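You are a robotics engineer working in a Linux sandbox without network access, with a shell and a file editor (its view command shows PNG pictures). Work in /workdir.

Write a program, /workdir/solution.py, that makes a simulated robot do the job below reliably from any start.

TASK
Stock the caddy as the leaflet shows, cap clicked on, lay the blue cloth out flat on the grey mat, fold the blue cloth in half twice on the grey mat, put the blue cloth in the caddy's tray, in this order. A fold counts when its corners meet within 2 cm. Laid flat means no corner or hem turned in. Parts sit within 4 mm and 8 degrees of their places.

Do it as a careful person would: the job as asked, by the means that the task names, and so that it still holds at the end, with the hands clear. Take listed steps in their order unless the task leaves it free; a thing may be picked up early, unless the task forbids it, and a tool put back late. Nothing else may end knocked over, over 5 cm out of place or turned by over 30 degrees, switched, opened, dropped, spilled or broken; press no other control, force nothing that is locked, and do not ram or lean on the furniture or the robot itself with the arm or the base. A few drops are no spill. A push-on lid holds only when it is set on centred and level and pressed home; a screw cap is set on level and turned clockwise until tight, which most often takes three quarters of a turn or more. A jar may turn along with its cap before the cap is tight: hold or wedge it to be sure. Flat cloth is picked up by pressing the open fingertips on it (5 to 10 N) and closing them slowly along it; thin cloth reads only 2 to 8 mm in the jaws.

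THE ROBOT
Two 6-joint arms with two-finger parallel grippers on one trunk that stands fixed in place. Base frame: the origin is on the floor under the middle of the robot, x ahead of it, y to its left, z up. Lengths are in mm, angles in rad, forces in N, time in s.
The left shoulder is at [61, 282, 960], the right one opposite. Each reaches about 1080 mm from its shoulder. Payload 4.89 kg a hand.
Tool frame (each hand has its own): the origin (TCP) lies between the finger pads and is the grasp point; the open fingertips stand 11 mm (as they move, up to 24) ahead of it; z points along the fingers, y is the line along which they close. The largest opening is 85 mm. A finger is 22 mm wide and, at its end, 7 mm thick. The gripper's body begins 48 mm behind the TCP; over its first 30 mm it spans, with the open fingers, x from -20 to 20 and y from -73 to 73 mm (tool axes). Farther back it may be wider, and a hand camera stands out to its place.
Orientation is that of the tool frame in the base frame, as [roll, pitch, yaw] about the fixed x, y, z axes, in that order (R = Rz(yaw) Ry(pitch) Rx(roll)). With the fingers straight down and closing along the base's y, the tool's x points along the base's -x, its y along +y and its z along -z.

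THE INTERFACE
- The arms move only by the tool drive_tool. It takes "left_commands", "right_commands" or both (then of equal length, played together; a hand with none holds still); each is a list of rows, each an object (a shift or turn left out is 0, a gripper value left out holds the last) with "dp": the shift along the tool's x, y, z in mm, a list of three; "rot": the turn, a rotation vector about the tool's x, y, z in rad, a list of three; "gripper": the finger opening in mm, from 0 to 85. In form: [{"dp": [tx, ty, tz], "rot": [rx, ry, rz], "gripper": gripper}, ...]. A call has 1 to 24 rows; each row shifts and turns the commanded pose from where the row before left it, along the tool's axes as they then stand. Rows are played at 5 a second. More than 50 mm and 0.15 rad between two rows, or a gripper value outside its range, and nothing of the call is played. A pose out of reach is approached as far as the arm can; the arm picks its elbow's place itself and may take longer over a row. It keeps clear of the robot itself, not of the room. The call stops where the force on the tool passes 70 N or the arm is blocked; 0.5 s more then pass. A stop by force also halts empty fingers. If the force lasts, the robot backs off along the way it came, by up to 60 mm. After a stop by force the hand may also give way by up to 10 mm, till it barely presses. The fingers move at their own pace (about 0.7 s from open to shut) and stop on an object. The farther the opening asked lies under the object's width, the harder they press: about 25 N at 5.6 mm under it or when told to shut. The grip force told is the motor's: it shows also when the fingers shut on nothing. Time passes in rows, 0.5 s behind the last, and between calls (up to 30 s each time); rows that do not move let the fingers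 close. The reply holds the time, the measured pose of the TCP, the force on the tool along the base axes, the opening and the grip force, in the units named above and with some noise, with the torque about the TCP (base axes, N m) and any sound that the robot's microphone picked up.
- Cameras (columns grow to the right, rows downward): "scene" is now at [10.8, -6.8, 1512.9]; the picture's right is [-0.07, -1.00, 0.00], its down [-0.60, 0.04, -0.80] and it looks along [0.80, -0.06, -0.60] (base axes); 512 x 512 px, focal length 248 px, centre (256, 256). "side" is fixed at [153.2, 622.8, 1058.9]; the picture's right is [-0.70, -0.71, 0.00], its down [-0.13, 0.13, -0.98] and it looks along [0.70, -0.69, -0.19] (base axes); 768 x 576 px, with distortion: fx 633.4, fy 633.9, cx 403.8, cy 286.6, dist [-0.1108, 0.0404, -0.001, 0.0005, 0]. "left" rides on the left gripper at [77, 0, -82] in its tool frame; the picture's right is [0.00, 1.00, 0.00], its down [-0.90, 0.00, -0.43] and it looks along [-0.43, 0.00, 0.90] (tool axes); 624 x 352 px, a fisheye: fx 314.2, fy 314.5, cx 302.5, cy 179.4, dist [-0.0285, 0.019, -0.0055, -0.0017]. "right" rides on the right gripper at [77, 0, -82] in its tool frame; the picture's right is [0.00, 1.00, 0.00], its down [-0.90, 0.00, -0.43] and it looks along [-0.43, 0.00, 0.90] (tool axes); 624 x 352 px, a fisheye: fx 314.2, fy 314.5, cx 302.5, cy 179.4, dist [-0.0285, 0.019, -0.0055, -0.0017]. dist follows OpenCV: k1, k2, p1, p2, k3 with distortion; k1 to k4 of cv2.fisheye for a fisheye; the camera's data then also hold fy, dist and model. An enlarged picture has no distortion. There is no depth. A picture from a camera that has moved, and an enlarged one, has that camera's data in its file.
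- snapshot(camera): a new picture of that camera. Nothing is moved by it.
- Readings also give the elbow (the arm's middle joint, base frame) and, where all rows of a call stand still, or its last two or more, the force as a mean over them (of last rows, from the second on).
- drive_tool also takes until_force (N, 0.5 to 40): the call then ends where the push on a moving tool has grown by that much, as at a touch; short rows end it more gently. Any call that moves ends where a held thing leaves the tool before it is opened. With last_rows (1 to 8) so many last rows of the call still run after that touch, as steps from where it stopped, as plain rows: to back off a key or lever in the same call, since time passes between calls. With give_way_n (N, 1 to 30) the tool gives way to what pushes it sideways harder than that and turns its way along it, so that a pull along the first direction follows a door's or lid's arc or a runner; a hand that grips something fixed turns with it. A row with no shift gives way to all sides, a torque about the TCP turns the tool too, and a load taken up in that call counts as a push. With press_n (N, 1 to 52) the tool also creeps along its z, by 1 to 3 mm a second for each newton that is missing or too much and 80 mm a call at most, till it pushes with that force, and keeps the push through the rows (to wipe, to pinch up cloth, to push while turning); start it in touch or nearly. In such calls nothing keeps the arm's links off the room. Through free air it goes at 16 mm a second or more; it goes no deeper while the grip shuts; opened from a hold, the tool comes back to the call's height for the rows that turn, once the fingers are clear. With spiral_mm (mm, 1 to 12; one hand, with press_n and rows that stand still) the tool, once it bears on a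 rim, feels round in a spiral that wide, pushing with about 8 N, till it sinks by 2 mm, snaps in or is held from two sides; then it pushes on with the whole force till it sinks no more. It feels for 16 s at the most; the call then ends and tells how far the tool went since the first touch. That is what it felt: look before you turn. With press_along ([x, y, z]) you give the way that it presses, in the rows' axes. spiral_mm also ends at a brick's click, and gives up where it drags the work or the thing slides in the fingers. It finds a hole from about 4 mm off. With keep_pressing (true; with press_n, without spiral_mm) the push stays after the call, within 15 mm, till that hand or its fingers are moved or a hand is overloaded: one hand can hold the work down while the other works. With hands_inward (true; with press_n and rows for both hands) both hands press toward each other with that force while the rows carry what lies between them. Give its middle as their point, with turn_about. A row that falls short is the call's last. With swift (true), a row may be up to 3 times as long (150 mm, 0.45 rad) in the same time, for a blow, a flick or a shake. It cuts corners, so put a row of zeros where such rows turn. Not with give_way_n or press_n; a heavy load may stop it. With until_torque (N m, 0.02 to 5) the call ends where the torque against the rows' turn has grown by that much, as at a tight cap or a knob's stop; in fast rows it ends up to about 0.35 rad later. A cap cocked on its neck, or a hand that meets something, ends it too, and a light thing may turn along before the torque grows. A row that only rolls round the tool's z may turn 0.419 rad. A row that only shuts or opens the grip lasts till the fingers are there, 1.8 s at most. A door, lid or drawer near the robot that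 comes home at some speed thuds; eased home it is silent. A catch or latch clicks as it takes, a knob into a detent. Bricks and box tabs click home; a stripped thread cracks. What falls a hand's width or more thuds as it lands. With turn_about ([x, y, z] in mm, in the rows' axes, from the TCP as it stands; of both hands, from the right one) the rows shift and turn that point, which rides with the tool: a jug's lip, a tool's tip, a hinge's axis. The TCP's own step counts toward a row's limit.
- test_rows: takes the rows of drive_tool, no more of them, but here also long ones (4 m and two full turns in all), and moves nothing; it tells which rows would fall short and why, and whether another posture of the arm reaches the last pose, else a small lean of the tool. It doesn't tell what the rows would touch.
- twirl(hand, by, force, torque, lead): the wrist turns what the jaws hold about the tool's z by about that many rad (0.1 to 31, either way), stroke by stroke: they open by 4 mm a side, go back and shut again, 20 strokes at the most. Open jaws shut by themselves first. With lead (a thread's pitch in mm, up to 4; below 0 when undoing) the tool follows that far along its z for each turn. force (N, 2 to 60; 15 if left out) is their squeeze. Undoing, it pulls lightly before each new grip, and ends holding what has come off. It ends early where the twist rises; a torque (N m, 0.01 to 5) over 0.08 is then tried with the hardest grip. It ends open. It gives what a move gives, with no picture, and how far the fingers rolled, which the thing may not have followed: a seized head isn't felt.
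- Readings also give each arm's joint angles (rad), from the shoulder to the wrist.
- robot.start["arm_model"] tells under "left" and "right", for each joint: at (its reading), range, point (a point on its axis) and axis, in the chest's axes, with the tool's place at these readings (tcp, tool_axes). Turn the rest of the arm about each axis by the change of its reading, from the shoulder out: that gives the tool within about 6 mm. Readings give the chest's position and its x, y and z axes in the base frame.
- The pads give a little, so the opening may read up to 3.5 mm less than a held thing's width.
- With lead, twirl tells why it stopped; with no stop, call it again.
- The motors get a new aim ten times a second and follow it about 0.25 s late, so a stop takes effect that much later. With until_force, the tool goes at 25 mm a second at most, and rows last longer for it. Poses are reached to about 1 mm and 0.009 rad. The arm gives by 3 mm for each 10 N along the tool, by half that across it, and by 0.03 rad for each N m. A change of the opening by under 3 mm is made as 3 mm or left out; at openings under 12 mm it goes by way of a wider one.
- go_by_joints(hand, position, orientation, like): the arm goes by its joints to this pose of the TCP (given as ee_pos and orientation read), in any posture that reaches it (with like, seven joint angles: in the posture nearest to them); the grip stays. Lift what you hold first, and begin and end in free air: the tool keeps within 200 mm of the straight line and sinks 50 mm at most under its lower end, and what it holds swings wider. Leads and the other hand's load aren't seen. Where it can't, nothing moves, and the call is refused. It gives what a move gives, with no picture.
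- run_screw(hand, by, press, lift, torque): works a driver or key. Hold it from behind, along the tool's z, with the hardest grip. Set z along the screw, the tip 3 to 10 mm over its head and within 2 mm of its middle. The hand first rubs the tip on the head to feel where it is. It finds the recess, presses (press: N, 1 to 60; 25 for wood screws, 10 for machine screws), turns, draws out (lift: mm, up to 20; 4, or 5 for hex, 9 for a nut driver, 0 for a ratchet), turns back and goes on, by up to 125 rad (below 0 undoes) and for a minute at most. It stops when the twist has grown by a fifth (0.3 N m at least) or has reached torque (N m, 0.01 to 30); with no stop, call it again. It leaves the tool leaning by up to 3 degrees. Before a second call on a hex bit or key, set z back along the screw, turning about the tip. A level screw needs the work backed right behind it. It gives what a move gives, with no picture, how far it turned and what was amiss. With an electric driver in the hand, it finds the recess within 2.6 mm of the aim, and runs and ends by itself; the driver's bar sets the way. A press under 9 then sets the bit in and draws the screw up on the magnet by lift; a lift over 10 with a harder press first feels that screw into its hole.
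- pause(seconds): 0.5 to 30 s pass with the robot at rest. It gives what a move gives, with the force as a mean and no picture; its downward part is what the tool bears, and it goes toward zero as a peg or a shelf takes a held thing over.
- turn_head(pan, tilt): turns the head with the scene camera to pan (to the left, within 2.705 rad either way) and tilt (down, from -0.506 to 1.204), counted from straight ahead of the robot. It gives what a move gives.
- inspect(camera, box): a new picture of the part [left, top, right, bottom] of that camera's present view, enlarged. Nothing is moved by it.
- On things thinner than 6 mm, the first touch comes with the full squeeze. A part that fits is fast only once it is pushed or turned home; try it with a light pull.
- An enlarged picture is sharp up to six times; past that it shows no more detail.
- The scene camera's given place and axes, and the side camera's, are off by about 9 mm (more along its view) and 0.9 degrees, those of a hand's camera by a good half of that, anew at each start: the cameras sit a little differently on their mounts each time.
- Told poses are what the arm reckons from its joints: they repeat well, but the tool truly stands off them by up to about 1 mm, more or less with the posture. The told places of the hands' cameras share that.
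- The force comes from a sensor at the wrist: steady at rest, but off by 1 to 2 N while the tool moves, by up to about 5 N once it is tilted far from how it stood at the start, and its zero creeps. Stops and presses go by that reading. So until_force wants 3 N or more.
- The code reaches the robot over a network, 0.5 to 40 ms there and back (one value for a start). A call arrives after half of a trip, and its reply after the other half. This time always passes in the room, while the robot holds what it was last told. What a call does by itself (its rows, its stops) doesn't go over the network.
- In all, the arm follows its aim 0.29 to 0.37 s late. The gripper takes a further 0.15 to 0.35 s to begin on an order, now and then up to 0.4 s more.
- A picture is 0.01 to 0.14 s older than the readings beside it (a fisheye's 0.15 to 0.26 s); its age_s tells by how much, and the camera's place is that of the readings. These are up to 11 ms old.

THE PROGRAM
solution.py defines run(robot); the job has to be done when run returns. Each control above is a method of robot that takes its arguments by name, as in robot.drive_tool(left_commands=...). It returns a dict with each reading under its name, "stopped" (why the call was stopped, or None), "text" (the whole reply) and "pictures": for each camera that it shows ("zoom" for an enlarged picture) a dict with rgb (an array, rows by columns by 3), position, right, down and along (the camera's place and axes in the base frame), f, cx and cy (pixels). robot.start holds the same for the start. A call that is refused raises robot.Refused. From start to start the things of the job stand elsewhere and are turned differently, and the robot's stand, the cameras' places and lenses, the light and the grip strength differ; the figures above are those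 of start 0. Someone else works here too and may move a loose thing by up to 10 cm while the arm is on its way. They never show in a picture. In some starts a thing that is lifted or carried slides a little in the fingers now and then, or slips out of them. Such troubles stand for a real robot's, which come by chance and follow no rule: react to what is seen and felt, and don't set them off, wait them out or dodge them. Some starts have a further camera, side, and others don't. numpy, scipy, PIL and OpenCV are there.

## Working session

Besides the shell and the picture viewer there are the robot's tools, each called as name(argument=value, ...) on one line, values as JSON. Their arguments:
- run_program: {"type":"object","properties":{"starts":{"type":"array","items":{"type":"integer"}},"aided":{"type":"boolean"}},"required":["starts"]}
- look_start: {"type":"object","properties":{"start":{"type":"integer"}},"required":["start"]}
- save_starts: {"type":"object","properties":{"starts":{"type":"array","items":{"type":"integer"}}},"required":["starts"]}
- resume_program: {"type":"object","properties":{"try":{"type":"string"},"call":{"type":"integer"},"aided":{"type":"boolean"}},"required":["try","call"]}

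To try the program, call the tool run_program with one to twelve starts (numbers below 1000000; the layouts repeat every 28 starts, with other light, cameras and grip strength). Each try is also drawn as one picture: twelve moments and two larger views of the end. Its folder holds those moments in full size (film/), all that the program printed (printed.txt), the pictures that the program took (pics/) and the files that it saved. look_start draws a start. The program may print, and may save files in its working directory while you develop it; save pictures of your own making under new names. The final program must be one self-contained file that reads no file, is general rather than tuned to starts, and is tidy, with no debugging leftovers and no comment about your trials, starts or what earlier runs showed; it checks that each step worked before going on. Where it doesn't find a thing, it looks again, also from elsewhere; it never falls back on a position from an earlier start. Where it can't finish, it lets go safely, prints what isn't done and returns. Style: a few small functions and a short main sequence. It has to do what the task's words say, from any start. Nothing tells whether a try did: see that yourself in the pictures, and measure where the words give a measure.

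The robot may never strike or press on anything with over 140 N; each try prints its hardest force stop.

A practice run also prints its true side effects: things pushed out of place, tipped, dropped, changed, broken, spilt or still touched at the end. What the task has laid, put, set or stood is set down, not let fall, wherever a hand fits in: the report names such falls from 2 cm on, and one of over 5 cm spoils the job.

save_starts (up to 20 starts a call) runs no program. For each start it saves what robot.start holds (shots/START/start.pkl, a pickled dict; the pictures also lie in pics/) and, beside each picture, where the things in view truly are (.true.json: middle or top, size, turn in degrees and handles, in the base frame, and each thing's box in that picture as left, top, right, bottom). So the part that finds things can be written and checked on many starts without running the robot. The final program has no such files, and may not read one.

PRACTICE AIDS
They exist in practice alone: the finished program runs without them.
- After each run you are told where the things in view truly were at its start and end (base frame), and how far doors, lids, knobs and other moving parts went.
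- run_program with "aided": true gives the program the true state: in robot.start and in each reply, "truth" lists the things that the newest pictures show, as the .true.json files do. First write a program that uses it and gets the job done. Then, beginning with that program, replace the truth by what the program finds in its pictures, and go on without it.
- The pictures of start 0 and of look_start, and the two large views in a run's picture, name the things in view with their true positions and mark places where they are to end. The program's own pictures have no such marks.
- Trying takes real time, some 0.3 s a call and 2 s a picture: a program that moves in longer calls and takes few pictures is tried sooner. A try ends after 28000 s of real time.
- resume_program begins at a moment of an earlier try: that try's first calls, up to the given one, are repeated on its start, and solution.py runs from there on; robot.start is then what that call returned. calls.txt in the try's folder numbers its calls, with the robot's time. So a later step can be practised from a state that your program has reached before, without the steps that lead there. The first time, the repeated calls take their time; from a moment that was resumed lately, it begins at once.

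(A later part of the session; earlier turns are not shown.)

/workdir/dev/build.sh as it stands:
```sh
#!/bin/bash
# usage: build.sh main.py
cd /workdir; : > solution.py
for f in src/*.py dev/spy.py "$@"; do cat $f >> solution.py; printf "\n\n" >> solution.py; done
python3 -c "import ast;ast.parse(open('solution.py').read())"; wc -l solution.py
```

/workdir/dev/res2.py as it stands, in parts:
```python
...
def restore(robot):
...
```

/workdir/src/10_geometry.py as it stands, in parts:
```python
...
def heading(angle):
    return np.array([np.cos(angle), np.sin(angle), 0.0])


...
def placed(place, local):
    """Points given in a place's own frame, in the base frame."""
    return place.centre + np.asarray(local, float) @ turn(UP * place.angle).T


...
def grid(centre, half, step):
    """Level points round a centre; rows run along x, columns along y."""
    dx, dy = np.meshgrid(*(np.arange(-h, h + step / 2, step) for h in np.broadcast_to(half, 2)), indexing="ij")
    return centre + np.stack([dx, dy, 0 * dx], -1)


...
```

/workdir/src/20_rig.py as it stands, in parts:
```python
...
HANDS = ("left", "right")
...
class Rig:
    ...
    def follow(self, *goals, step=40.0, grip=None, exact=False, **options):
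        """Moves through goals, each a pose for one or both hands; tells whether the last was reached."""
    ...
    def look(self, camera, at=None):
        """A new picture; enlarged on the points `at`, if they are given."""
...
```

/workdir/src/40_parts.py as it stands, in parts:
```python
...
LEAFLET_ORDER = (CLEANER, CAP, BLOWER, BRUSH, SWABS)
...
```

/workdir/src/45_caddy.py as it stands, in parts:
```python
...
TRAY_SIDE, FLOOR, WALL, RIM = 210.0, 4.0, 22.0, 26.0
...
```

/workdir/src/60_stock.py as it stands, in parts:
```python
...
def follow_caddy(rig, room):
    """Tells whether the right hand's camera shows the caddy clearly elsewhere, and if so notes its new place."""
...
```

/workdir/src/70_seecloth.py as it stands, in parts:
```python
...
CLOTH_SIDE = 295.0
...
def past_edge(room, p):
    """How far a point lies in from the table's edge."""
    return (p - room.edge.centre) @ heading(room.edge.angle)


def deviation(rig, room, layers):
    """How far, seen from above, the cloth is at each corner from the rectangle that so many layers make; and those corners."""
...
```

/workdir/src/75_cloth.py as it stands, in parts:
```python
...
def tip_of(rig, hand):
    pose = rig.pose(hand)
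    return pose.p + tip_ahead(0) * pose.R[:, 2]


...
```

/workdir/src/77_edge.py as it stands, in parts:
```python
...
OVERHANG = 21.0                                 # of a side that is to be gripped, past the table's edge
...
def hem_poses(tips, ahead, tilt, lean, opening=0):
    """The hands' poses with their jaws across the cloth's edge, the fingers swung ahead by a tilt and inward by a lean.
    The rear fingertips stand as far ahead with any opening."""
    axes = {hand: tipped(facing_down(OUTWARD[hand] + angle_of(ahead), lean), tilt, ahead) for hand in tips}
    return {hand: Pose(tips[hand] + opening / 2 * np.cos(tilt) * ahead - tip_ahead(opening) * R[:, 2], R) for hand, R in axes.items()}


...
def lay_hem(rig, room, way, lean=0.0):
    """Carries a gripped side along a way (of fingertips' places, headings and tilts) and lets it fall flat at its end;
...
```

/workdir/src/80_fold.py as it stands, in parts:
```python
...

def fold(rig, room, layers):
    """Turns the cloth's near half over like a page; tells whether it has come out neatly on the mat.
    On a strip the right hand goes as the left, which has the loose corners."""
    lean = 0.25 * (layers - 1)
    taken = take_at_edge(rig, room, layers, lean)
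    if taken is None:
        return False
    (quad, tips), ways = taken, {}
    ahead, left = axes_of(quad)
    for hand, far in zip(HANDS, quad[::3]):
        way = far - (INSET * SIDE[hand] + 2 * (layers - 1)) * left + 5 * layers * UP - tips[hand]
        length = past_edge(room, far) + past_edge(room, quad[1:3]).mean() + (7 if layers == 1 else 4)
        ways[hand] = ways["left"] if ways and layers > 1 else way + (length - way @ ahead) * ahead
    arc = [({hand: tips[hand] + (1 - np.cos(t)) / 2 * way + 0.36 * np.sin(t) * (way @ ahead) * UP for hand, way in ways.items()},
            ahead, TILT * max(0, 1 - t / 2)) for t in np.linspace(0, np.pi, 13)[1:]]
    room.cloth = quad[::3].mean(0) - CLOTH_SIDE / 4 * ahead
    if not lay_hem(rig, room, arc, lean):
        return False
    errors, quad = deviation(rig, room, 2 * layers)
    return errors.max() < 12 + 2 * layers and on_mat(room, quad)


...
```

```bash
cd /workdir; cat src/45_caddy.py; cat src/20_rig.py; cat dev/res2.py; cat /tmp/m1.py; cat dev/spy.py
```

```text
# ---------------------------------------------------------------- finding the caddy

# The caddy's own frame: the origin is on the table under the middle of the tray, the sockets lie along +x.
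TRAY_SIDE, FLOOR, WALL, RIM = 210.0, 4.0, 22.0, 26.0
CAP_SEAT = 72.0                                 # the cap's mouth over the cleaner's foot
SOCKETS = np.array([[133, 82, RIM], [133, 20, RIM], [133, -36, RIM], [133, -85, RIM]])
SOCKET_RADII = ((16, 20.5), (13, 17.3), (8, 12.2), (11, 15.2))
OUTLINE = np.array([edge for t in np.linspace(-90, 90, 9) for edge in (     # points of its top, and the way out
    [(-108, t, WALL), (-1, 0, 0)], [(158, t, FLOOR), (1, 0, 0)], [(t, -108, WALL), (0, -1, 0)], [(t, 108, WALL), (0, 1, 0)])])


def rims_match(view, centres, angle, margin, sockets=range(4)):
    """How well the sockets' bright rims fit the picture, for each place of the caddy, from 0 to 1."""
    total = 0
    for socket in sockets:
        middle = centres[:, None] + turn(UP * angle) @ SOCKETS[socket]
        for radius, out in zip(SOCKET_RADII[socket], (-1, 1)):
            rim, beside = (view.sample(middle + RING * (radius + out * d)) for d in (-min(margin, 2), margin))
            total = total + np.nansum(contrast("white", rim, beside), -1)
    return total / (2 * len(RING) * len(sockets))


def outline_match(view, centres, angle, margin):
    """How well the caddy's outline fits the picture, for each place of the caddy, from 0 to 1."""
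    tops, out = np.moveaxis(OUTLINE @ turn(UP * angle).T, 1, 0)
    points = centres[:, None] + tops
    points[np.sum((view.position - points) * out, -1) > 0, 2] = centres[0, 2]
    margin = max(margin, 2 * view.pixel_size(centres[0]))
    inner, outer = (view.sample(points + out * d) for d in (-margin, margin))
    edges = np.maximum(painted("white", inner) - painted("white", outer), contrast("white", inner, outer))
    return np.nansum(edges, -1) / np.maximum(np.isfinite(edges).sum(-1), 30)


def fit_caddy(view, caddy, reach):
    """The caddy's place by its outline, and how well that fits."""
    near, angle = caddy
    stages = [(np.arange(-3, 4) * 0.015, (9, 1.5, 3.0)), (np.arange(-2, 3) * 0.004, (1.5, 0.5, 1.5))]
    for turns, stage in [(np.arange(-8, 9) * 0.06, (reach, 8, 8.0))] * (reach > 9) + stages:
        found = [(*climb(lambda at, margin: outline_match(view, at, a, margin), near, [stage]), a) for a in angle + turns]
        near, score, angle = max(found, key=lambda item: item[1] - 0.1 * abs(item[2] - angle))
    return Place(near, angle), score


def find_caddy(view, near, reach):
    """The caddy in a wide view: a white square of the tray's size with the sockets along one side."""
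    points = grid(near + UP * 12, reach, 3)
    rgb = np.nan_to_num(view.sample(points))
    pale = painted("white", rgb) > 0.5
    bright = pale & (rgb[..., 2] > 0.7 * np.percentile(rgb[pale, 2], 90)) if pale.any() else pale
    count, labels = cv2.connectedComponents(opened(bright, 21).astype(np.uint8))
    found = []
    for k in range(1, count):
        box = cv2.minAreaRect(points[labels == k][:, :2].astype(np.float32))
        if all(0.7 < side / TRAY_SIDE < 1.3 for side in box[1]):
            corners = cv2.boxPoints(box)
            found += [fit_caddy(view, Place(at_height(box[0], near[2]), angle_of(corners[i] - corners[i - 1])), 32)
                      for i in range(4)]
    return max(found, key=lambda item: item[1] + rims_match(view, item[0].centre[None], item[0].angle, 3)[0],
               default=(None, 0.0))
# ---------------------------------------------------------------- the robot

HANDS = ("left", "right")
SIDE = {"left": 1.0, "right": -1.0}


class Trouble(Exception):
    """A step has failed for good."""


def tip_ahead(opening):
    """How far the fingertips stand ahead of the TCP."""
    return 11 + 13 * (1 - (opening / 85.0) ** 2.6)


def yaw_of(R):
    return wrap(angle_of(R[:, 1]) - np.pi / 2)


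def raised(pose, dz):
    return Pose(pose.p + UP * dz, pose.R)


def between(a, b, t):
    """A pose on the way from a to b; the wrist never turns through its half-turn stop."""
    yaw_a, yaw_b = yaw_of(a.R), yaw_of(b.R)
    A, B = turn(-UP * yaw_a) @ a.R, turn(-UP * yaw_b) @ b.R
    swing = Rotation.from_matrix(A.T @ B).as_rotvec()
    return Pose(a.p + t * (b.p - a.p), turn(UP * (yaw_a + t * (yaw_b - yaw_a))) @ A @ turn(t * swing))


def row_between(a, b):
    return {"dp": (a.R.T @ (b.p - a.p)).tolist(), "rot": Rotation.from_matrix(a.R.T @ b.R).as_rotvec().tolist()}


def slack(hand, pose):
    """How much reach the arm has to spare at a pose, in mm."""
    fingers = pose.R[:, 2]
    wrist = pose.p - 242 * fingers - [60, 420 * SIDE[hand], 960]
    swing = angle_of(wrist) + SIDE[hand] * np.arcsin(min(1, 127 / np.hypot(*wrist[:2])))
    normal = heading(swing + np.pi / 2)
    joint = wrist - 100 * unit(np.cross(fingers, normal))
    return 803 - np.linalg.norm(joint - normal * (joint @ normal))


def rest_pose(hand):
    return Pose(np.array([600.0, 480 * SIDE[hand], 1100]), facing_down(0))


class Rig:
    """The robot, its latest readings and the seats of its cameras."""

    def __init__(self, robot):
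        self.robot = robot
        self.reading = robot.start
        self.sounds = ""
        self.lenses = dict(robot.start["pictures"])
        self.seen_from = {hand: self.pose(hand) for hand in HANDS}
        self.mounts = {camera: np.zeros(6) for camera in ("scene", *HANDS)}
        self.gains = dict.fromkeys(self.mounts, 1.0)

    def pose(self, hand):
        return Pose(np.array(self.reading[hand + "_ee_pos"], float),
                    Rotation.from_euler("xyz", self.reading[hand + "_orientation"]).as_matrix())

    def width(self, hand):
        return self.reading[hand + "_gripper_width"]

    def squeeze(self, hand):
        return self.reading[hand + "_grasp_force"]

    def fingers(self, hand):
        """A hand's fingers as balls: rows of x, y, z and radius."""
        pose, width = self.pose(hand), self.width(hand)
        return [(*(pose.p + pose.R @ [x, side * (width / 2 + 6), tip_ahead(width) - back]), 5)
                for x in (-7, 0, 7) for side in (-1, 1) for back in range(4, 60, 6)]

    def heard_click(self):
        return any(word in self.sounds for word in ("snap", "click"))

    def drive(self, rows, **options):
        """Plays rows, given for each hand; tells whether they ran to their end."""
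        count = len(next(iter(rows.values())))
        for k in range(0, count, 24):
            commands = {hand + "_commands": rows[hand][k:k + 24] for hand in rows}
            self.reading = self.robot.drive_tool(**commands, **options)
            self.sounds += str(self.reading.get("heard", ""))
            if self.reading["stopped"] or k + 24 < count and any("out of reach" in key for key in self.reading):
                return False
        return True

    def follow(self, *goals, step=40.0, grip=None, exact=False, **options):
        """Moves through goals, each a pose for one or both hands; tells whether the last was reached."""
        now = {hand: self.pose(hand) for hand in goals[0]}
        rows = {hand: [] for hand in now}
        for goal in goals:
            count = 1
            for hand, pose in goal.items():
                angle = 20 * np.linalg.norm(row_between(now[hand], between(now[hand], pose, 0.05))["rot"])
                count = max(count, np.linalg.norm(pose.p - now[hand].p) / step, angle / 0.13)
            for hand, pose in goal.items():
                way = [between(now[hand], pose, t) for t in np.linspace(0, 1, int(np.ceil(count)) + 1)]
                rows[hand] += [row_between(a, b) for a, b in zip(way, way[1:])]
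            now = goal
        for hand in rows:
            rows[hand] += [{}] * (3 if exact else 0)
            if grip is not None:
                rows[hand][0]["gripper"] = float(grip)
        if not self.drive(rows, **options):
            return False
        left = {hand: [row_between(self.pose(hand), pose), {}, {}] for hand, pose in now.items()}
        error = max(max(np.linalg.norm(row["dp"]), 100 * np.linalg.norm(row["rot"])) for row, _, _ in left.values())
        return error < 8 and (not exact or error < 0.5 or self.drive(left))

    def move(self, hand, *poses, **options):
        return self.follow(*({hand: pose} for pose in poses), **options)

    def grip(self, hands, opening):
        return self.drive({hand: [{"gripper": float(opening)}, {}] for hand in hands})

    def over(self, hand, pose, level):
        """The way to a pose: up to a level, across, and down."""
        now = self.pose(hand)
        return [Pose(at_height(now.p, max(level, now.p[2])), now.R)][:int(now.p[2] < level - 5)] + \
               [Pose(at_height(pose.p, max(level, pose.p[2])), pose.R), pose][:1 + int(pose.p[2] < level - 5)]

    def turn_head(self, pan, tilt):
        self.reading = self.robot.turn_head(pan=float(pan), tilt=float(tilt))
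        self.look("scene")

    def lens(self, camera):
        """The camera as it stands now, with its last picture."""
        data = dict(self.lenses[camera])
        if camera in HANDS:
            then, now = self.seen_from[camera], self.pose(camera)
            R = now.R @ then.R.T
            data.update({key: R @ data[key] for key in ("right", "down", "along")})
            data["position"] = now.p + R @ (np.asarray(data["position"]) - then.p)
        return View(data, self.mounts[camera], self.gains[camera])

    def look(self, camera, at=None):
        """A new picture; enlarged on the points `at`, if they are given."""
        if at is None:
            data = self.lenses[camera] = self.robot.snapshot(camera=camera)["pictures"][camera]
            if camera in HANDS:
                self.seen_from[camera] = self.pose(camera)
        else:
            lens = self.lens(camera)
            uv = lens.project(np.reshape(at, (-1, 3)))
            size = np.array(lens.rgb.shape[1::-1])
            low = np.clip(uv.min(0), 0, size - 60)
            box = np.r_[low, np.clip(uv.max(0), low + 60, size)]
            data = self.robot.inspect(camera=camera, box=[int(v) for v in box])["pictures"]["zoom"]
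        return View(data, self.mounts[camera], self.gains[camera], self.fingers(camera) if camera in HANDS else ())
"""python3 dev/res2.py main.py RUN:CALL ... -> builds solution.py with restore() for these moments"""
import sys,re,subprocess
import numpy as np
def place(l):
    a=re.search(r'\(\[([^\]]*)\], ([-\d.]+)\)',l); return [float(x) for x in a[1].split()],float(a[2])
D={}
for arg in sys.argv[2:]:
    run,call=arg.split(':')
    L=open(f'/workdir/runs/{run}/log.txt').read().split('\n')
    m=[eval(x) for x in re.findall(r'\[[^\]]*,[^\]]*\]',next(l for l in L if l.startswith('## table')))][:3]
    g=eval(next(l for l in L if l.startswith('## gains'))[9:])
    mats=[place(l) for l in L if l.startswith('## calib')]
    mat=(np.mean([x[0] for x in mats],0).tolist(),float(np.mean([x[1] for x in mats])))
    cad=[place(l) for l in L if l.startswith('## caddy') and float(l.split()[-1])>0.6][-1]
    t=float(next(l for l in L if l.startswith(call+' ')).split()[1]); D[t]=(m,g,mat,cad)
code=f'''
def restore(robot):
    D = {D}
    m, g, mat, cad = D[min(D, key=lambda t: abs(t - robot.start["time_s"]))]
    spy = Spy(robot)
    spy.start = dict(robot.start); spy.start["pictures"] = {{c: robot.snapshot(camera=c)["pictures"][c] for c in ("scene", "left", "right")}}
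    rig = Rig(spy)
    rig.mounts = dict(zip(("scene", "left", "right"), map(np.array, m)))
    rig.gains = {{k: np.array(v) for k, v in g.items()}}
    room = Room(Place(np.array(mat[0]), mat[1]), find_table(rig.lens("scene"), mat[0][2]), None)
    room.edge = Place(placed(room.mat, (-215, 0, 0)), room.mat.angle)
    room.caddy = Place(np.array(cad[0]), cad[1])
    trace("table", *m); trace("gains", g)
    trace("calib", room.mat); trace("caddy", room.caddy, 1.0)
    return rig, room
'''
open('/tmp/_res.py','w').write(code+open(sys.argv[1]).read())
subprocess.run(['bash','/workdir/dev/build.sh','/tmp/_res.py'])
def run(robot):
    rig, room = restore(robot)
    room.seated = list(LEAFLET_ORDER)
    try:
        stow_cloth(rig, room)
        check_caddy(rig, room)
    except Trouble as t:
        print("TROUBLE", t)
    withdraw(rig)

# ---------------------------------------------------------------- dev only
import time as _time, pickle as _pickle, traceback as _tb, sys as _sys
np.set_printoptions(precision=2, suppress=True, linewidth=200)
_LOG = []
def _fmt(a):
    if isinstance(a, (float, np.floating)): return f"{a:.3f}"
    if isinstance(a, tuple): return "(" + ", ".join(_fmt(x) for x in a) + ")"
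    return str(a)
def trace(*a):
    with open("log.txt", "a") as f: f.write("## " + " ".join(_fmt(x) for x in a) + "\n")
class Spy:
    def __init__(s, robot):
        s.r = robot; s.start = robot.start; s.Refused = robot.Refused; s.n = 0; s.truth = {}
        open("log.txt", "w").close(); s.note(robot.start)
    def note(s, r):
        out = ""
        for t in r.get("truth", []) or []:
            key = [t.get(k) for k in ("centre", "tilt", "own_corners", "lies_open", "top_z") if k in t]
            if s.truth.get(t["name"], [None])[0] != key and key: out += f"      T {t['name']} {key}\n"
            s.truth[t["name"]] = (key, t)
        return out
    def __getattr__(s, name):
        def call(**kw):
            s.n += 1
            r = getattr(s.r, name)(**kw)
            line = f"{s.n} {r.get('time_s')} {name[:5]} " + " ".join(f"{k.replace('_commands', '')}={len(v) if 'commands' in k else v}" for k, v in kw.items())
            for h in ("left", "right"):
                if h + "_commands" in kw or kw.get("hand") == h:
                    line += f" {h[0]}{r[h+'_ee_pos']} F{r[h+'_wrist_force']} w{r[h+'_gripper_width']} g{r[h+'_grasp_force']}"
            if name not in ("snapshot", "inspect"):
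                note = r["text"].split("time_s")[0].strip()
                extra = {k: v for k, v in r.items() if k not in s.start and k != "truth" and "joints allow" not in k and "mean force" not in k}
                if note or r["stopped"] or extra: line += f" !! {(r['stopped'] or '')[:110]} | {note.replace(r['stopped'] or '@', '')} {extra or ''}"
            with open("log.txt", "a") as f: f.write(line + "\n" + s.note(r))
            return r
        return call
def peek(rig, *hands):
    if V.get("peek"):
        c = (tip_of(rig, "left") + tip_of(rig, "right")) / 2 if span_of(rig) < 330 else tip_of(rig, "right")
        if not hands: rig.look("scene", at=grid(c - UP * 40, 150, 150))
        for h in hands: rig.look(h, at=grid(tip_of(rig, h) - UP * 20, 50, 50))
    return True
```

```bash
cd /workdir; tail -n 60 runs/093_start1029/log.txt | cut -c1-220 | grep -v "T caddy\|T grey\|T leaf\|T clean\|T cap\|T blower\|T brush\|T swab" | head -60; grep -n "" runs/093_start1029/calls.txt | sed -n 420,440p | cut -c1-200
```

```text
402 775.5 drive left=3 right=3 l[883.4, 17.6, 891.9] F[0.8, 0.2, -1.6] w48.5 g0.1 r[886.2, -100.2, 891.8] F[1.1, 0.9, -0.8] w47.7 g0.0
403 779.2 drive left=15 l[600.3, 479.9, 1100.3] F[0.4, -0.4, -1.0] w48.5 g0.0
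404 783.1 drive right=16 r[777.3, -38.8, 1048.0] F[0.5, 0.9, -0.1] w85.1 g0.1
405 783.9 drive right=1 r[777.3, -39.1, 1047.8] F[0.3, 0.3, -0.1] w85.1 g0.0
406 None inspe camera=right box=[147, 0, 457, 258]
## gaps 4 1.041 [144.87 152.09 154.21 151.16] [1.29 2.57 3.42 1.29]
407 786.8 drive right=10 r[600.3, -480.1, 1099.1] F[0.7, 0.8, -0.2] w85.1 g0.1
408 None inspe camera=scene box=[275, 225, 419, 302]
## caddy ([ 776.23 -373.59  739.96], 0.007) 0.863
409 None inspe camera=scene box=[187, 235, 324, 320]
## pinch overhang [282.64 137.54 134.73 289.91] [145.18 150.81 155.27 150.65]
410 791.0 drive right=15 r[816.5, -38.4, 834.5] F[0.3, 0.4, -0.1] w70.3 g0.0
411 791.9 drive right=1 r[816.5, -38.4, 834.3] F[0.6, 0.6, 0.3] w70.3 g0.1
412 None inspe camera=right box=[205, 78, 399, 244]
413 793.5 drive right=4 r[816.1, -40.4, 795.9] F[0.6, -0.1, 0.0] w85.1 g0.1
414 794.8 drive right=3 r[816.3, -39.3, 796.0] F[0.8, -0.1, 0.4] w85.1 g0.1
415 796.3 drive right=4 r[816.4, -39.3, 756.8] F[0.2, 0.0, 0.3] w85.1 g0.1
416 798.8 drive right=9 press_n=4 r[816.4, -39.5, 754.0] F[0.2, -0.2, 2.9] w85.1 g0.6
      T blue cloth [[815.0, -36.0, 744.0], [[886.0, 38.0, 749.0], [882.0, 33.0, 741.0], [885.0, 37.0, 743.0], [886.0, 35.0, 744.0]], 0.25, 762.0]
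417 801.9 drive right=12 press_n=4 r[663.5, -99.6, 754.2] F[2.5, 1.3, 4.3] w85.5 g0.8
      T blue cloth [[663.0, -96.0, 744.0], [[736.0, -25.0, 749.0], [732.0, -30.0, 741.0], [735.0, -26.0, 743.0], [736.0, -27.0, 744.0]], 0.25, 761.0]
418 803.2 drive right=3 r[663.2, -100.4, 797.1] F[1.0, -0.1, -1.1] w85.1 g0.0
      T blue cloth [[663.0, -96.0, 744.0], [[736.0, -25.0, 749.0], [732.0, -30.0, 741.0], [735.0, -26.0, 743.0], [736.0, -27.0, 744.0]], 0.25, 760.0]
419 804.6 drive right=4 r[663.2, -100.1, 889.7] F[0.6, -0.1, -0.4] w85.1 g0.1
420 807.5 drive right=11 r[601.2, -479.2, 1101.1] F[0.3, 0.4, -0.5] w85.1 g0.2
421 None inspe camera=scene box=[198, 250, 353, 356]
## pinch overhang [132.79 -10.98 -27.56 132.33] [143.77 148.37 159.94 151.46]
422 813.0 drive right=23 r[573.0, -101.1, 745.7] F[1.9, 0.7, 0.8] w68.5 g0.2
423 814.2 drive right=3 r[573.1, -97.9, 748.7] F[1.6, 0.1, -0.3] w68.5 g0.2
424 816.1 drive right=6 r[600.4, -98.6, 748.2] F[1.1, 0.3, 0.5] w68.5 g0.1
425 818.8 drive right=10 r[583.0, -98.8, 750.6] F[3.4, 0.4, 1.8] w3.7 g43.9
      T blue cloth [[658.0, -96.0, 744.0], [[727.0, -22.0, 749.0], [727.0, -29.0, 741.0], [730.0, -25.0, 743.0], [731.0, -27.0, 744.0]], 0.25, 761.0]
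## pinch {'right': (3.7, 43.9)}
426 824.3 drive right=24 r[728.4, -141.2, 927.5] F[0.3, 0.5, 0.1] w3.3 g44.0
      T blue cloth [[730.0, -138.0, 849.0], [[796.0, -115.0, 781.0], [762.0, -80.0, 782.0], [776.0, -100.0, 772.0], [776.0, -102.0, 774.0]], 0.07, 928.0]
427 826.2 drive right=6 r[769.8, -182.8, 923.4] F[-0.3, 0.3, 0.4] w3.3 g43.7
      T blue cloth [[774.0, -183.0, 845.0], [[834.0, -209.0, 776.0], [838.0, -161.0, 778.0], [828.0, -190.0, 767.0], [827.0, -192.0, 769.0]], 0.07, 924.0]
428 None snaps camera=right
## follow ([ 773.23 -374.09  739.96], -0.001) 0.751 0.808
429 832.2 drive right=24 r[770.4, -413.4, 783.2] F[0.5, 0.3, 0.4] w3.3 g44.1
      T blue cloth [[774.0, -367.0, 752.0], [[853.0, -308.0, 745.0], [839.0, -296.0, 754.0], [841.0, -293.0, 751.0], [841.0, -297.0, 748.0]], 0.23, 785.0]
430 833.1 drive right=1 r[770.1, -421.0, 776.7] F[-0.5, 2.1, 5.2] w3.7 g44.1
      T blue cloth [[775.0, -373.0, 751.0], [[853.0, -312.0, 745.0], [840.0, -300.0, 754.0], [842.0, -298.0, 751.0], [842.0, -302.0, 748.0]], 0.23, 782.0]
431 835.1 drive right=7 r[770.7, -439.1, 773.0] F[1.0, 1.0, -0.1] w35.9 g0.0
      T blue cloth [[775.0, -378.0, 748.0], [[854.0, -315.0, 745.0], [841.0, -304.0, 754.0], [842.0, -301.0, 751.0], [842.0, -305.0, 749.0]], 0.26, 765.0]
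432 836.4 drive right=3 r[771.3, -439.1, 818.3] F[0.8, 0.2, -0.5] w35.9 g0.0
433 837.7 drive right=3 r[771.3, -439.2, 889.8] F[0.7, -0.3, -0.8] w35.9 g0.1
434 839.6 drive right=6 r[737.1, -374.5, 1047.9] F[0.2, -0.7, 0.7] w84.7 g0.0
435 840.5 drive right=1 r[737.1, -374.4, 1047.9] F[0.5, -0.3, 0.7] w84.7 g0.1
436 None inspe camera=right box=[148, 0, 458, 256]
## gaps 4 1.045 [146.32 150.18 155.15 152.03] [3.98 2.07 4.04 2.15]
437 842.1 drive right=4 r[599.6, -479.4, 1100.8] F[0.2, 0.1, 0.1] w84.7 g0.1
438 None inspe camera=scene box=[270, 219, 345, 279]
## home sprayer cap 0.856
439 None inspe camera=scene box=[280, 230, 354, 290]
## home dust blower 0.938
440 None inspe camera=scene box=[290, 230, 366, 290]
## home lens brush 0.909
441 None inspe camera=scene box=[299, 229, 377, 289]
## home swab tube 0.822
420:420 807.5 s drive_tool
421:421 807.6 s inspect
422:422 813.0 s drive_tool
423:423 814.2 s drive_tool
424:424 816.1 s drive_tool
425:425 818.8 s drive_tool
426:426 824.3 s drive_tool
427:427 826.2 s drive_tool
428:428 826.2 s snapshot
429:429 832.2 s drive_tool
430:430 833.1 s drive_tool
431:431 835.1 s drive_tool
432:432 836.4 s drive_tool
433:433 837.7 s drive_tool
434:434 839.6 s drive_tool
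435:435 840.5 s drive_tool
436:436 840.5 s inspect
437:437 842.1 s drive_tool
438:438 842.1 s inspect
439:439 842.2 s inspect
440:440 842.3 s inspect
```

```bash
cd /workdir; python3 - <<'PY'
p='src/80_fold.py'
s=open(p).read()
old='''def fold(rig, room, layers):'''
new='''def fold_lengths(room, quad, layers):
    """How far ahead each hand carries the gripped side. Raised edges look farther off than they are, so the
    lengths seen are drawn toward what the cloth's size gives."""
    lengths = past_edge(room, quad[::3]) + past_edge(room, quad[1:3]).mean()
    return lengths + 5.5 - np.clip(0.8 * (lengths[:3 - layers].mean() - (CLOTH_SIDE - 2 * OVERHANG)), -5, 14)


def fold(rig, room, layers):'''
assert old in s; s=s.replace(old,new,1)
old='''    for hand, far in zip(HANDS, quad[::3]):
'''
new='''    for hand, far, length in zip(HANDS, quad[::3], fold_lengths(room, quad, layers)):
'''
assert old in s; s=s.replace(old,new,1)
old='''        length = past_edge(room, far) + past_edge(room, quad[1:3]).mean() + (7 if layers == 1 else 4)
'''
assert old in s; s=s.replace(old,'',1)
open(p,'w').write(s)
PY
cat > /tmp/m2.py <<'PY'
WAY = ((190, 160), (150, 125), (90, 105), (30, 70), (-20, 38), (-48, FLOOR + 7))
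def tray_way(room):
    return [({"right": placed(room.caddy, (-5, y, z))}, heading(room.caddy.angle - np.pi / 2), 0) for y, z in WAY]
def run(robot):
    rig, room = restore(robot)
    room.seated = list(LEAFLET_ORDER)
    follow_caddy(rig, room)
    room.cloth = room.caddy.centre
    lay_hem(rig, room, tray_way(room))
    deviation(rig, room, 4)
    for l in open("log.txt"):
        if "T blue" in l or "gaps" in l or "drive" in l: print(l[:170].rstrip())
PY
python3 dev/res2.py /tmp/m2.py 093_start1029:427 093_start1025:423 093_start1014:432 093_start1021:420
```

```text
1948 solution.py
```

resume_program(try="093_start1029", call=427, aided=true)

```text
start 1029: the program ran to its end; ended at 839 s after 11 calls; force stops 0; side effects: none; picture: runs/094_start1029/film.png
truly, at the start (base frame, mm): screen cleaner middle [865.0, 265.0, 786.0], turned -121.0 degrees; dust blower middle [964.0, 250.0, 796.0], turned -74.0 degrees; lens brush middle [921.0, 162.0, 787.0], turned -79.0 degrees; swab tube middle [950.0, 346.0, 781.0], turned -96.0 degrees; sprayer cap middle [880.0, 183.0, 753.0], turned -98.0 degrees; blue cloth middle [756.0, 256.0, 757.0], its own corners [[801.0, 354.0, 741.0], [755.0, 279.0, 741.0], [644.0, 172.0, 741.0], [820.0, 243.0, 741.0]], 21% lying open; grey mat top [825.0, -50.0, 740.0], turned -90.0 degrees; caddy's tray top [775.0, -372.0, 744.0], turned -90.0 degrees; screen care caddy middle [800.0, -372.0, 753.0], turned -90.0 degrees
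truly, at the end (base frame, mm): screen cleaner middle [908.0, -290.0, 790.0], turned -124.0 degrees; dust blower middle [909.0, -353.0, 800.0], turned -135.0 degrees; lens brush middle [909.0, -410.0, 791.0], turned -79.0 degrees; swab tube middle [908.0, -459.0, 785.0], turned -96.0 degrees; sprayer cap middle [908.0, -290.0, 829.0], turned -99.0 degrees; blue cloth middle [775.0, -377.0, 749.0], its own corners [[855.0, -316.0, 746.0], [840.0, -302.0, 754.0], [842.0, -300.0, 752.0], [840.0, -303.0, 750.0]], 26% lying open; grey mat top [825.0, -50.0, 740.0], turned -90.0 degrees; caddy's tray top [775.0, -372.0, 744.0], turned -90.0 degrees; screen care caddy middle [800.0, -372.0, 753.0], turned -90.0 degrees
      T blue cloth [[775.0, -184.0, 845.0], [[835.0, -210.0, 776.0], [838.0, -164.0, 778.0], [828.0, -190.0, 767.0], [828.0, -193.0, 769.0]], 0.07, 924.0]
2 831.9 drive right=23 r[770.0, -420.5, 776.6] F[0.2, 1.5, 4.7] w3.7 g44.1
      T blue cloth [[775.0, -372.0, 751.0], [[855.0, -313.0, 746.0], [838.0, -299.0, 754.0], [842.0, -298.0, 753.0], [840.0, -301.0, 750.0]], 0.23, 782.0]
3 834.0 drive right=7 r[770.8, -439.3, 772.7] F[0.4, 1.0, 0.5] w35.9 g0.1
      T blue cloth [[775.0, -377.0, 749.0], [[855.0, -316.0, 746.0], [840.0, -302.0, 755.0], [842.0, -300.0, 753.0], [840.0, -303.0, 750.0]], 0.26, 766.0]
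4 835.3 drive right=3 r[770.7, -439.5, 817.7] F[0.7, 0.7, -0.5] w35.9 g0.0
      T blue cloth [[775.0, -377.0, 749.0], [[855.0, -316.0, 746.0], [840.0, -302.0, 754.0], [842.0, -300.0, 752.0], [840.0, -303.0, 750.0]], 0.26, 766.0]
5 836.5 drive right=3 r[770.8, -439.3, 890.4] F[0.7, 0.1, -0.3] w35.9 g0.0
6 838.4 drive right=6 r[737.0, -373.2, 1048.0] F[0.5, 0.2, 0.1] w84.7 g0.1
7 839.3 drive right=1 r[737.2, -373.4, 1048.0] F[0.7, 0.2, 0.2] w84.7 g0.1
## gaps 4 1.044 [148.91 150.26 154.29 151.72] [7.   1.45 4.54 2.78]
```

```bash
cd /workdir; cat > /tmp/m2.py <<'PY'
WAY = ((190, 160), (150, 125), (120,115), (90, 105), (60,88), (30, 70), (-20, 38), (-48, FLOOR + 7))
def tray_way(room):
    return [({"right": placed(room.caddy, (-5, y, z))}, heading(room.caddy.angle - np.pi / 2), 0) for y, z in WAY]
def run(robot):
    rig, room = restore(robot)
    room.seated = list(LEAFLET_ORDER)
    follow_caddy(rig, room)
    room.cloth = room.caddy.centre
    for stop in tray_way(room):
        rig.follow(hem_poses(*stop, 0), step=14)
        rig.look("scene", at=grid(tip_of(rig, "right") * [1,1,0] + [0, 50, 790], 130, 130))
    lay_hem(rig, room, tray_way(room)[-1:])
    deviation(rig, room, 4)
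    for l in open("log.txt"):
        if "T blue" in l or "gaps" in l or "drive" in l: print(l[:170].rstrip())
PY
python3 dev/res2.py /tmp/m2.py 093_start1029:427 093_start1025:423 093_start1014:432 093_start1021:420; cat dev/pics.py
```

```text
1951 solution.py
"""python3 dev/pics.py RUN [first] [last] -> sheet of a run's pictures"""
import glob,cv2,sys,numpy as np
fs=sorted(glob.glob(f'/workdir/runs/{sys.argv[1]}/pics/*.png'))
a=int(sys.argv[2]) if len(sys.argv)>2 else 0; b=int(sys.argv[3]) if len(sys.argv)>3 else None
fs=fs[a:b]; ims=[]; W,H=400,300
for f in fs:
    im=cv2.imread(f); s=min(W/im.shape[1],H/im.shape[0]); im=cv2.resize(im,None,fx=s,fy=s,interpolation=cv2.INTER_AREA)
    c=np.zeros((H,W,3),np.uint8); c[:im.shape[0],:im.shape[1]]=im; cv2.putText(c,f.split('/')[-1][:-4],(5,15),0,0.5,(0,255,255),1); ims.append(c)
while len(ims)%4: ims.append(ims[0]*0)
cv2.imwrite('/tmp/a.png',np.vstack([np.hstack(ims[i:i+4]) for i in range(0,len(ims),4)]))
```

resume_program(try="093_start1029", call=427, aided=true)

```text
start 1029: the program ran to its end; ended at 846 s after 27 calls; force stops 0; side effects: none; picture: runs/095_start1029/film.png
truly, at the start (base frame, mm): screen cleaner middle [865.0, 265.0, 786.0], turned -121.0 degrees; dust blower middle [964.0, 250.0, 796.0], turned -74.0 degrees; lens brush middle [921.0, 162.0, 787.0], turned -79.0 degrees; swab tube middle [950.0, 346.0, 781.0], turned -96.0 degrees; sprayer cap middle [880.0, 183.0, 753.0], turned -98.0 degrees; blue cloth middle [756.0, 256.0, 757.0], its own corners [[801.0, 354.0, 741.0], [755.0, 279.0, 741.0], [644.0, 172.0, 741.0], [820.0, 243.0, 741.0]], 21% lying open; grey mat top [825.0, -50.0, 740.0], turned -90.0 degrees; caddy's tray top [775.0, -372.0, 744.0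], turned -90.0 degrees; screen care caddy middle [800.0, -372.0, 753.0], turned -90.0 degrees
truly, at the end (base frame, mm): screen cleaner middle [908.0, -290.0, 790.0], turned -124.0 degrees; dust blower middle [909.0, -353.0, 800.0], turned -135.0 degrees; lens brush middle [909.0, -410.0, 791.0], turned -79.0 degrees; swab tube middle [908.0, -459.0, 785.0], turned -96.0 degrees; sprayer cap middle [908.0, -290.0, 829.0], turned -99.0 degrees; blue cloth middle [777.0, -379.0, 749.0], its own corners [[856.0, -318.0, 746.0], [842.0, -305.0, 754.0], [845.0, -303.0, 753.0], [843.0, -306.0, 750.0]], 26% lying open; grey mat top [825.0, -50.0, 740.0], turned -90.0 degrees; caddy's tray top [775.0, -372.0, 744.0], turned -90.0 degrees; screen care caddy middle [800.0, -372.0, 753.0], turned -90.0 degrees
5.0, 796.0], [[852.0, -245.0, 743.0], [838.0, -222.0, 742.0], [843.0, -225.0, 742.0], [839.0, -230.0, 741.0]], 0.14, 869.0]
10 833.1 drive right=3 r[771.0, -313.9, 852.4] F[0.5, 0.9, 0.2] w3.3 g43.9
      T blue cloth [[774.0, -282.0, 789.0], [[853.0, -244.0, 745.0], [838.0, -225.0, 744.0], [843.0, -227.0, 742.0], [840.0, -232.0, 742.0]], 0.18, 853.0]
      T blue cloth [[774.0, -282.0, 789.0], [[854.0, -244.0, 745.0], [838.0, -225.0, 744.0], [843.0, -227.0, 742.0], [840.0, -232.0, 742.0]], 0.18, 853.0]
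12 834.7 drive right=3 r[770.4, -343.5, 833.8] F[0.6, 0.6, -0.4] w3.3 g44.0
      T blue cloth [[774.0, -302.0, 782.0], [[854.0, -253.0, 757.0], [840.0, -238.0, 755.0], [843.0, -237.0, 753.0], [840.0, -241.0, 752.0]], 0.2, 834.0]
      T blue cloth [[774.0, -302.0, 782.0], [[854.0, -253.0, 757.0], [840.0, -238.0, 755.0], [843.0, -238.0, 753.0], [840.0, -242.0, 752.0]], 0.2, 834.0]
14 836.5 drive right=5 r[771.1, -393.0, 801.7] F[0.6, 0.3, 0.4] w3.3 g43.9
      T blue cloth [[775.0, -351.0, 758.0], [[855.0, -297.0, 746.0], [840.0, -282.0, 754.0], [844.0, -281.0, 752.0], [841.0, -284.0, 750.0]], 0.21, 802.0]
16 837.8 drive right=3 r[772.2, -421.4, 777.1] F[0.4, 1.0, 4.1] w3.7 g43.7
      T blue cloth [[776.0, -373.0, 751.0], [[855.0, -313.0, 746.0], [840.0, -299.0, 754.0], [844.0, -298.0, 752.0], [841.0, -301.0, 750.0]], 0.23, 782.0]
      T blue cloth [[777.0, -373.0, 751.0], [[855.0, -313.0, 746.0], [840.0, -299.0, 754.0], [844.0, -298.0, 752.0], [841.0, -301.0, 750.0]], 0.23, 782.0]
18 838.7 drive right=1 r[771.6, -422.3, 776.0] F[-0.8, 1.1, 6.2] w3.7 g43.7
      T blue cloth [[777.0, -374.0, 750.0], [[855.0, -314.0, 746.0], [840.0, -300.0, 754.0], [844.0, -300.0, 752.0], [842.0, -303.0, 750.0]], 0.23, 782.0]
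19 840.8 drive right=7 r[771.3, -439.9, 771.9] F[1.0, 0.5, 0.0] w35.9 g0.2
      T blue cloth [[777.0, -379.0, 748.0], [[856.0, -318.0, 746.0], [842.0, -305.0, 754.0], [845.0, -303.0, 753.0], [843.0, -306.0, 750.0]], 0.26, 765.0]
20 842.1 drive right=3 r[771.5, -440.3, 816.4] F[0.3, 0.1, -0.8] w35.9 g0.0
      T blue cloth [[777.0, -379.0, 749.0], [[856.0, -318.0, 746.0], [842.0, -305.0, 754.0], [845.0, -303.0, 753.0], [843.0, -306.0, 750.0]], 0.26, 765.0]
21 843.4 drive right=3 r[771.6, -440.1, 890.2] F[0.6, 0.3, -0.1] w35.9 g0.1
22 845.3 drive right=6 r[736.5, -374.5, 1048.9] F[0.8, -0.6, -0.7] w84.7 g0.0
23 846.1 drive right=1 r[736.7, -374.7, 1048.5] F[0.7, -0.8, -0.8] w84.7 g0.2
## gaps 4 1.041 [148.27 149.87 154.65 151.19] [5.13 1.4  4.75 1.89]
```

```bash
cd /workdir; python3 dev/pics.py 095_start1029 3 15; grep "T blue\|drive" runs/095_start1029/log.txt | head -16 | cut -c1-170; ls runs/095_start1029/pics
```

```text
      T blue cloth [[775.0, -184.0, 845.0], [[834.0, -210.0, 776.0], [838.0, -165.0, 778.0], [828.0, -190.0, 767.0], [827.0, -193.0, 769.0]], 0.07, 924.0]
2 827.6 drive right=1 r[769.6, -183.7, 924.2] F[-0.2, 0.4, 0.1] w3.3 g43.5
      T blue cloth [[774.0, -185.0, 846.0], [[831.0, -214.0, 776.0], [837.0, -167.0, 778.0], [826.0, -194.0, 768.0], [825.0, -197.0, 770.0]], 0.07, 925.0]
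      T blue cloth [[774.0, -185.0, 846.0], [[832.0, -213.0, 776.0], [837.0, -167.0, 778.0], [826.0, -194.0, 768.0], [825.0, -197.0, 770.0]], 0.07, 925.0]
4 829.1 drive right=4 r[769.8, -223.4, 888.4] F[1.1, -0.1, 0.7] w3.3 g43.8
      T blue cloth [[773.0, -222.0, 811.0], [[833.0, -250.0, 741.0], [837.0, -204.0, 743.0], [830.0, -224.0, 741.0], [827.0, -228.0, 741.0]], 0.08, 889.0]
6 830.5 drive right=3 r[770.2, -253.6, 879.0] F[1.0, 0.5, 0.6] w3.3 g43.9
      T blue cloth [[774.0, -239.0, 805.0], [[838.0, -252.0, 741.0], [838.0, -208.0, 741.0], [832.0, -225.0, 741.0], [827.0, -228.0, 741.0]], 0.12, 880.0]
8 831.8 drive right=3 r[770.9, -283.6, 868.3] F[0.9, 0.5, -0.2] w3.3 g43.4
      T blue cloth [[773.0, -265.0, 796.0], [[852.0, -245.0, 743.0], [838.0, -222.0, 742.0], [843.0, -225.0, 742.0], [839.0, -230.0, 741.0]], 0.14, 869.0]
10 833.1 drive right=3 r[771.0, -313.9, 852.4] F[0.5, 0.9, 0.2] w3.3 g43.9
      T blue cloth [[774.0, -282.0, 789.0], [[853.0, -244.0, 745.0], [838.0, -225.0, 744.0], [843.0, -227.0, 742.0], [840.0, -232.0, 742.0]], 0.18, 853.0]
      T blue cloth [[774.0, -282.0, 789.0], [[854.0, -244.0, 745.0], [838.0, -225.0, 744.0], [843.0, -227.0, 742.0], [840.0, -232.0, 742.0]], 0.18, 853.0]
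12 834.7 drive right=3 r[770.4, -343.5, 833.8] F[0.6, 0.6, -0.4] w3.3 g44.0
      T blue cloth [[774.0, -302.0, 782.0], [[854.0, -253.0, 757.0], [840.0, -238.0, 755.0], [843.0, -237.0, 753.0], [840.0, -241.0, 752.0]], 0.2, 834.0]
      T blue cloth [[774.0, -302.0, 782.0], [[854.0, -253.0, 757.0], [840.0, -238.0, 755.0], [843.0, -238.0, 753.0], [840.0, -242.0, 752.0]], 0.2, 834.0]
481_scene.json
481_scene.png
482_left.json
482_left.png
483_right.json
483_right.png
484_right.json
484_right.png
486_zoom.json
486_zoom.png
488_zoom.json
488_zoom.png
490_zoom.json
490_zoom.png
492_zoom.json
492_zoom.png
494_zoom.json
494_zoom.png
496_zoom.json
496_zoom.png
498_zoom.json
498_zoom.png
500_zoom.json
500_zoom.png
507_zoom.json
507_zoom.png
```

View /tmp/a.png

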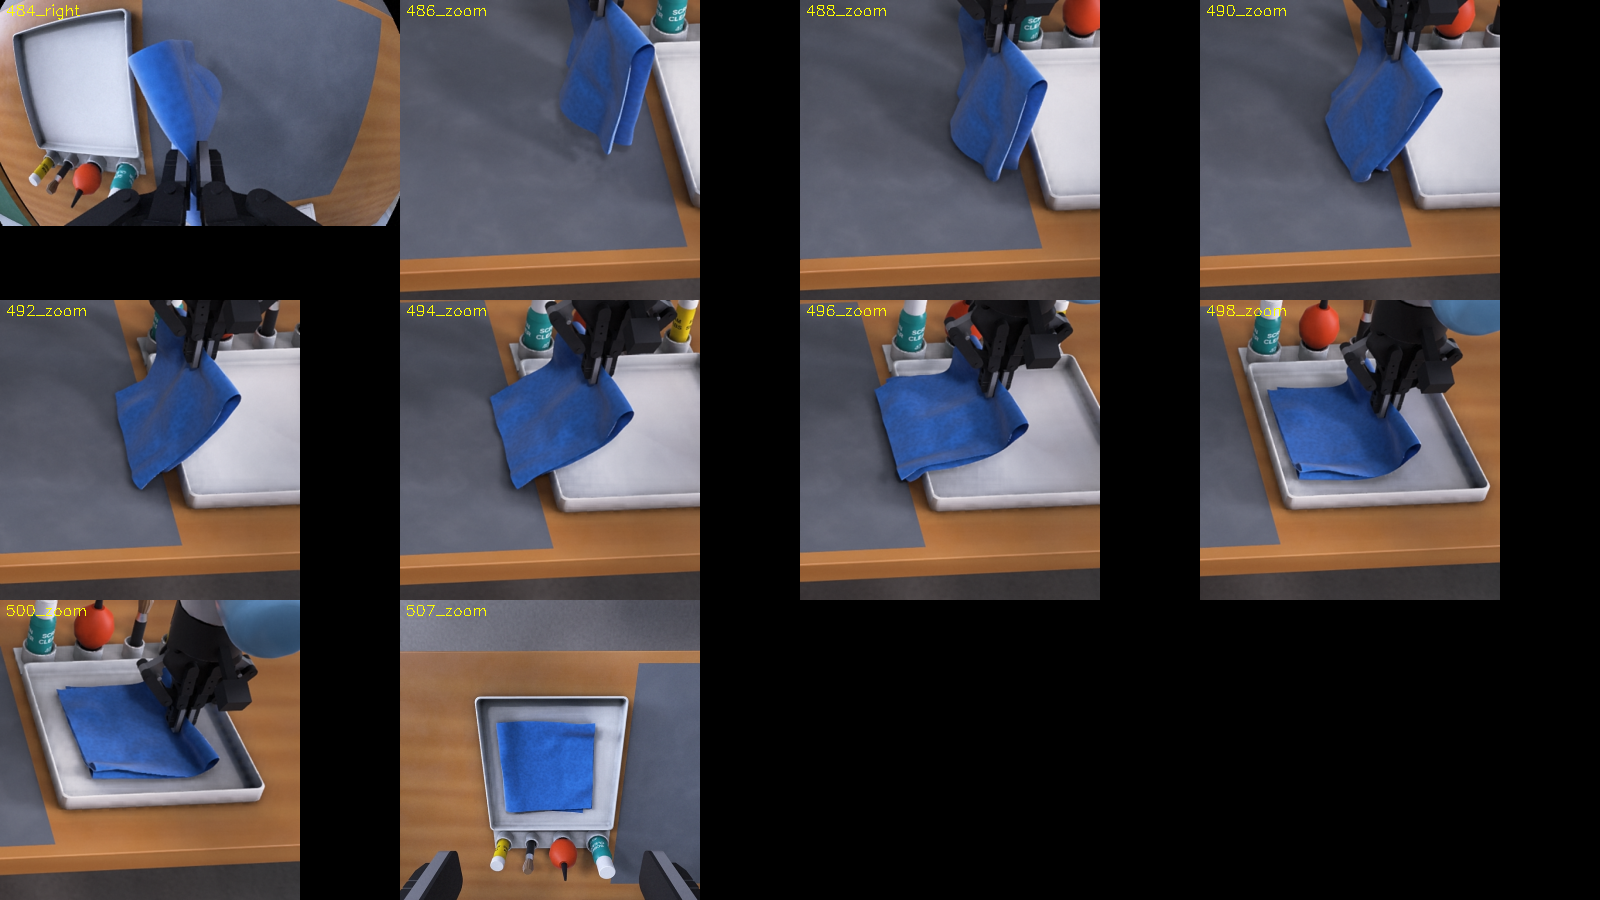

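```bash
cd /workdir; cat > /tmp/m2.py <<'PY'
WAY = ((190, 160, 0), (135, 143, -0.3), (90, 132, -0.6), (45, 98, -0.7), (-15, 45, -0.7), (-42, FLOOR + 14, -0.6))
def tray_way(room):
    return [({"right": placed(room.caddy, (-5, y, z))}, heading(room.caddy.angle - np.pi / 2), t) for y, z, t in WAY]
def run(robot):
    rig, room = restore(robot)
    room.seated = list(LEAFLET_ORDER)
    follow_caddy(rig, room)
    room.cloth = room.caddy.centre
    lay_hem(rig, room, tray_way(room))
    deviation(rig, room, 4)
    for l in open("log.txt"):
        if "T blue" in l or "gaps" in l or "drive" in l: print(l[:170].rstrip())
PY
python3 dev/res2.py /tmp/m2.py 093_start1029:427 093_start1025:423 093_start1014:432 093_start1021:420
```

```text
1948 solution.py
```

resume_program(try="093_start1029", call=427, aided=true)

```text
start 1029: the program ran to its end; ended at 840 s after 11 calls; force stops 0; side effects: none; picture: runs/096_start1029/film.png
truly, at the start (base frame, mm): screen cleaner middle [865.0, 265.0, 786.0], turned -121.0 degrees; dust blower middle [964.0, 250.0, 796.0], turned -74.0 degrees; lens brush middle [921.0, 162.0, 787.0], turned -79.0 degrees; swab tube middle [950.0, 346.0, 781.0], turned -96.0 degrees; sprayer cap middle [880.0, 183.0, 753.0], turned -98.0 degrees; blue cloth middle [756.0, 256.0, 757.0], its own corners [[801.0, 354.0, 741.0], [755.0, 279.0, 741.0], [644.0, 172.0, 741.0], [820.0, 243.0, 741.0]], 21% lying open; grey mat top [825.0, -50.0, 740.0], turned -90.0 degrees; caddy's tray top [775.0, -372.0, 744.0], turned -90.0 degrees; screen care caddy middle [800.0, -372.0, 753.0], turned -90.0 degrees
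truly, at the end (base frame, mm): screen cleaner middle [908.0, -290.0, 790.0], turned -124.0 degrees; dust blower middle [909.0, -353.0, 800.0], turned -135.0 degrees; lens brush middle [909.0, -410.0, 791.0], turned -79.0 degrees; swab tube middle [908.0, -459.0, 785.0], turned -96.0 degrees; sprayer cap middle [908.0, -290.0, 829.0], turned -99.0 degrees; blue cloth middle [776.0, -368.0, 749.0], its own corners [[858.0, -308.0, 745.0], [844.0, -299.0, 755.0], [845.0, -294.0, 751.0], [845.0, -298.0, 749.0]], 26% lying open; grey mat top [825.0, -50.0, 740.0], turned -90.0 degrees; caddy's tray top [775.0, -372.0, 744.0], turned -90.0 degrees; screen care caddy middle [800.0, -372.0, 753.0], turned -90.0 degrees
      T blue cloth [[775.0, -184.0, 845.0], [[834.0, -210.0, 776.0], [838.0, -165.0, 777.0], [828.0, -191.0, 767.0], [827.0, -193.0, 769.0]], 0.07, 924.0]
2 832.2 drive right=24 r[770.9, -429.2, 777.4] F[2.5, 1.7, -0.5] w3.3 g43.9
      T blue cloth [[776.0, -366.0, 751.0], [[858.0, -307.0, 745.0], [844.0, -298.0, 755.0], [845.0, -294.0, 751.0], [845.0, -297.0, 749.0]], 0.24, 777.0]
3 834.3 drive right=7 r[771.0, -443.0, 776.4] F[2.3, 1.7, -1.0] w36.3 g0.0
      T blue cloth [[776.0, -368.0, 749.0], [[858.0, -308.0, 745.0], [844.0, -299.0, 755.0], [845.0, -294.0, 751.0], [845.0, -298.0, 749.0]], 0.26, 769.0]
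4 835.6 drive right=3 r[770.8, -442.8, 820.8] F[3.0, 1.2, -1.3] w36.3 g0.0
5 836.9 drive right=3 r[770.6, -442.7, 890.4] F[2.6, 1.6, -1.3] w36.3 g0.0
6 839.2 drive right=8 r[736.2, -374.0, 1048.0] F[0.5, 0.0, 0.0] w85.1 g0.1
7 840.1 drive right=1 r[736.2, -374.0, 1048.0] F[0.6, 0.1, 0.2] w85.1 g0.1
## gaps 4 1.030 [145.17 148.81 152.27 152.28] [6.5  2.87 3.86 2.47]
```

```bash
cd /workdir; cat > /tmp/m2.py <<'PY'
WAY = ((-5, 190, 160), (-30, 135, 143), (-35, 100, 132), (-25, 45, 98), (-15, -15, 45), (0, -48, FLOOR + 7))
def tray_way(room):
    return [({"right": placed(room.caddy, (x, y, z))}, heading(room.caddy.angle - np.pi / 2), 0) for x, y, z in WAY]
def run(robot):
    rig, room = restore(robot)
    room.seated = list(LEAFLET_ORDER)
    follow_caddy(rig, room)
    room.cloth = room.caddy.centre
    for stop in tray_way(room)[1:-1]:
        rig.follow(hem_poses(*stop, 0), step=14)
    lay_hem(rig, room, tray_way(room)[-1:])
    deviation(rig, room, 4)
    for l in open("log.txt"):
        if "T blue" in l or "gaps" in l or "drive" in l: print(l[:170].rstrip())
PY
python3 dev/res2.py /tmp/m2.py 093_start1029:427 093_start1025:423 093_start1014:432 093_start1021:420
```

```text
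1950 solution.py
```

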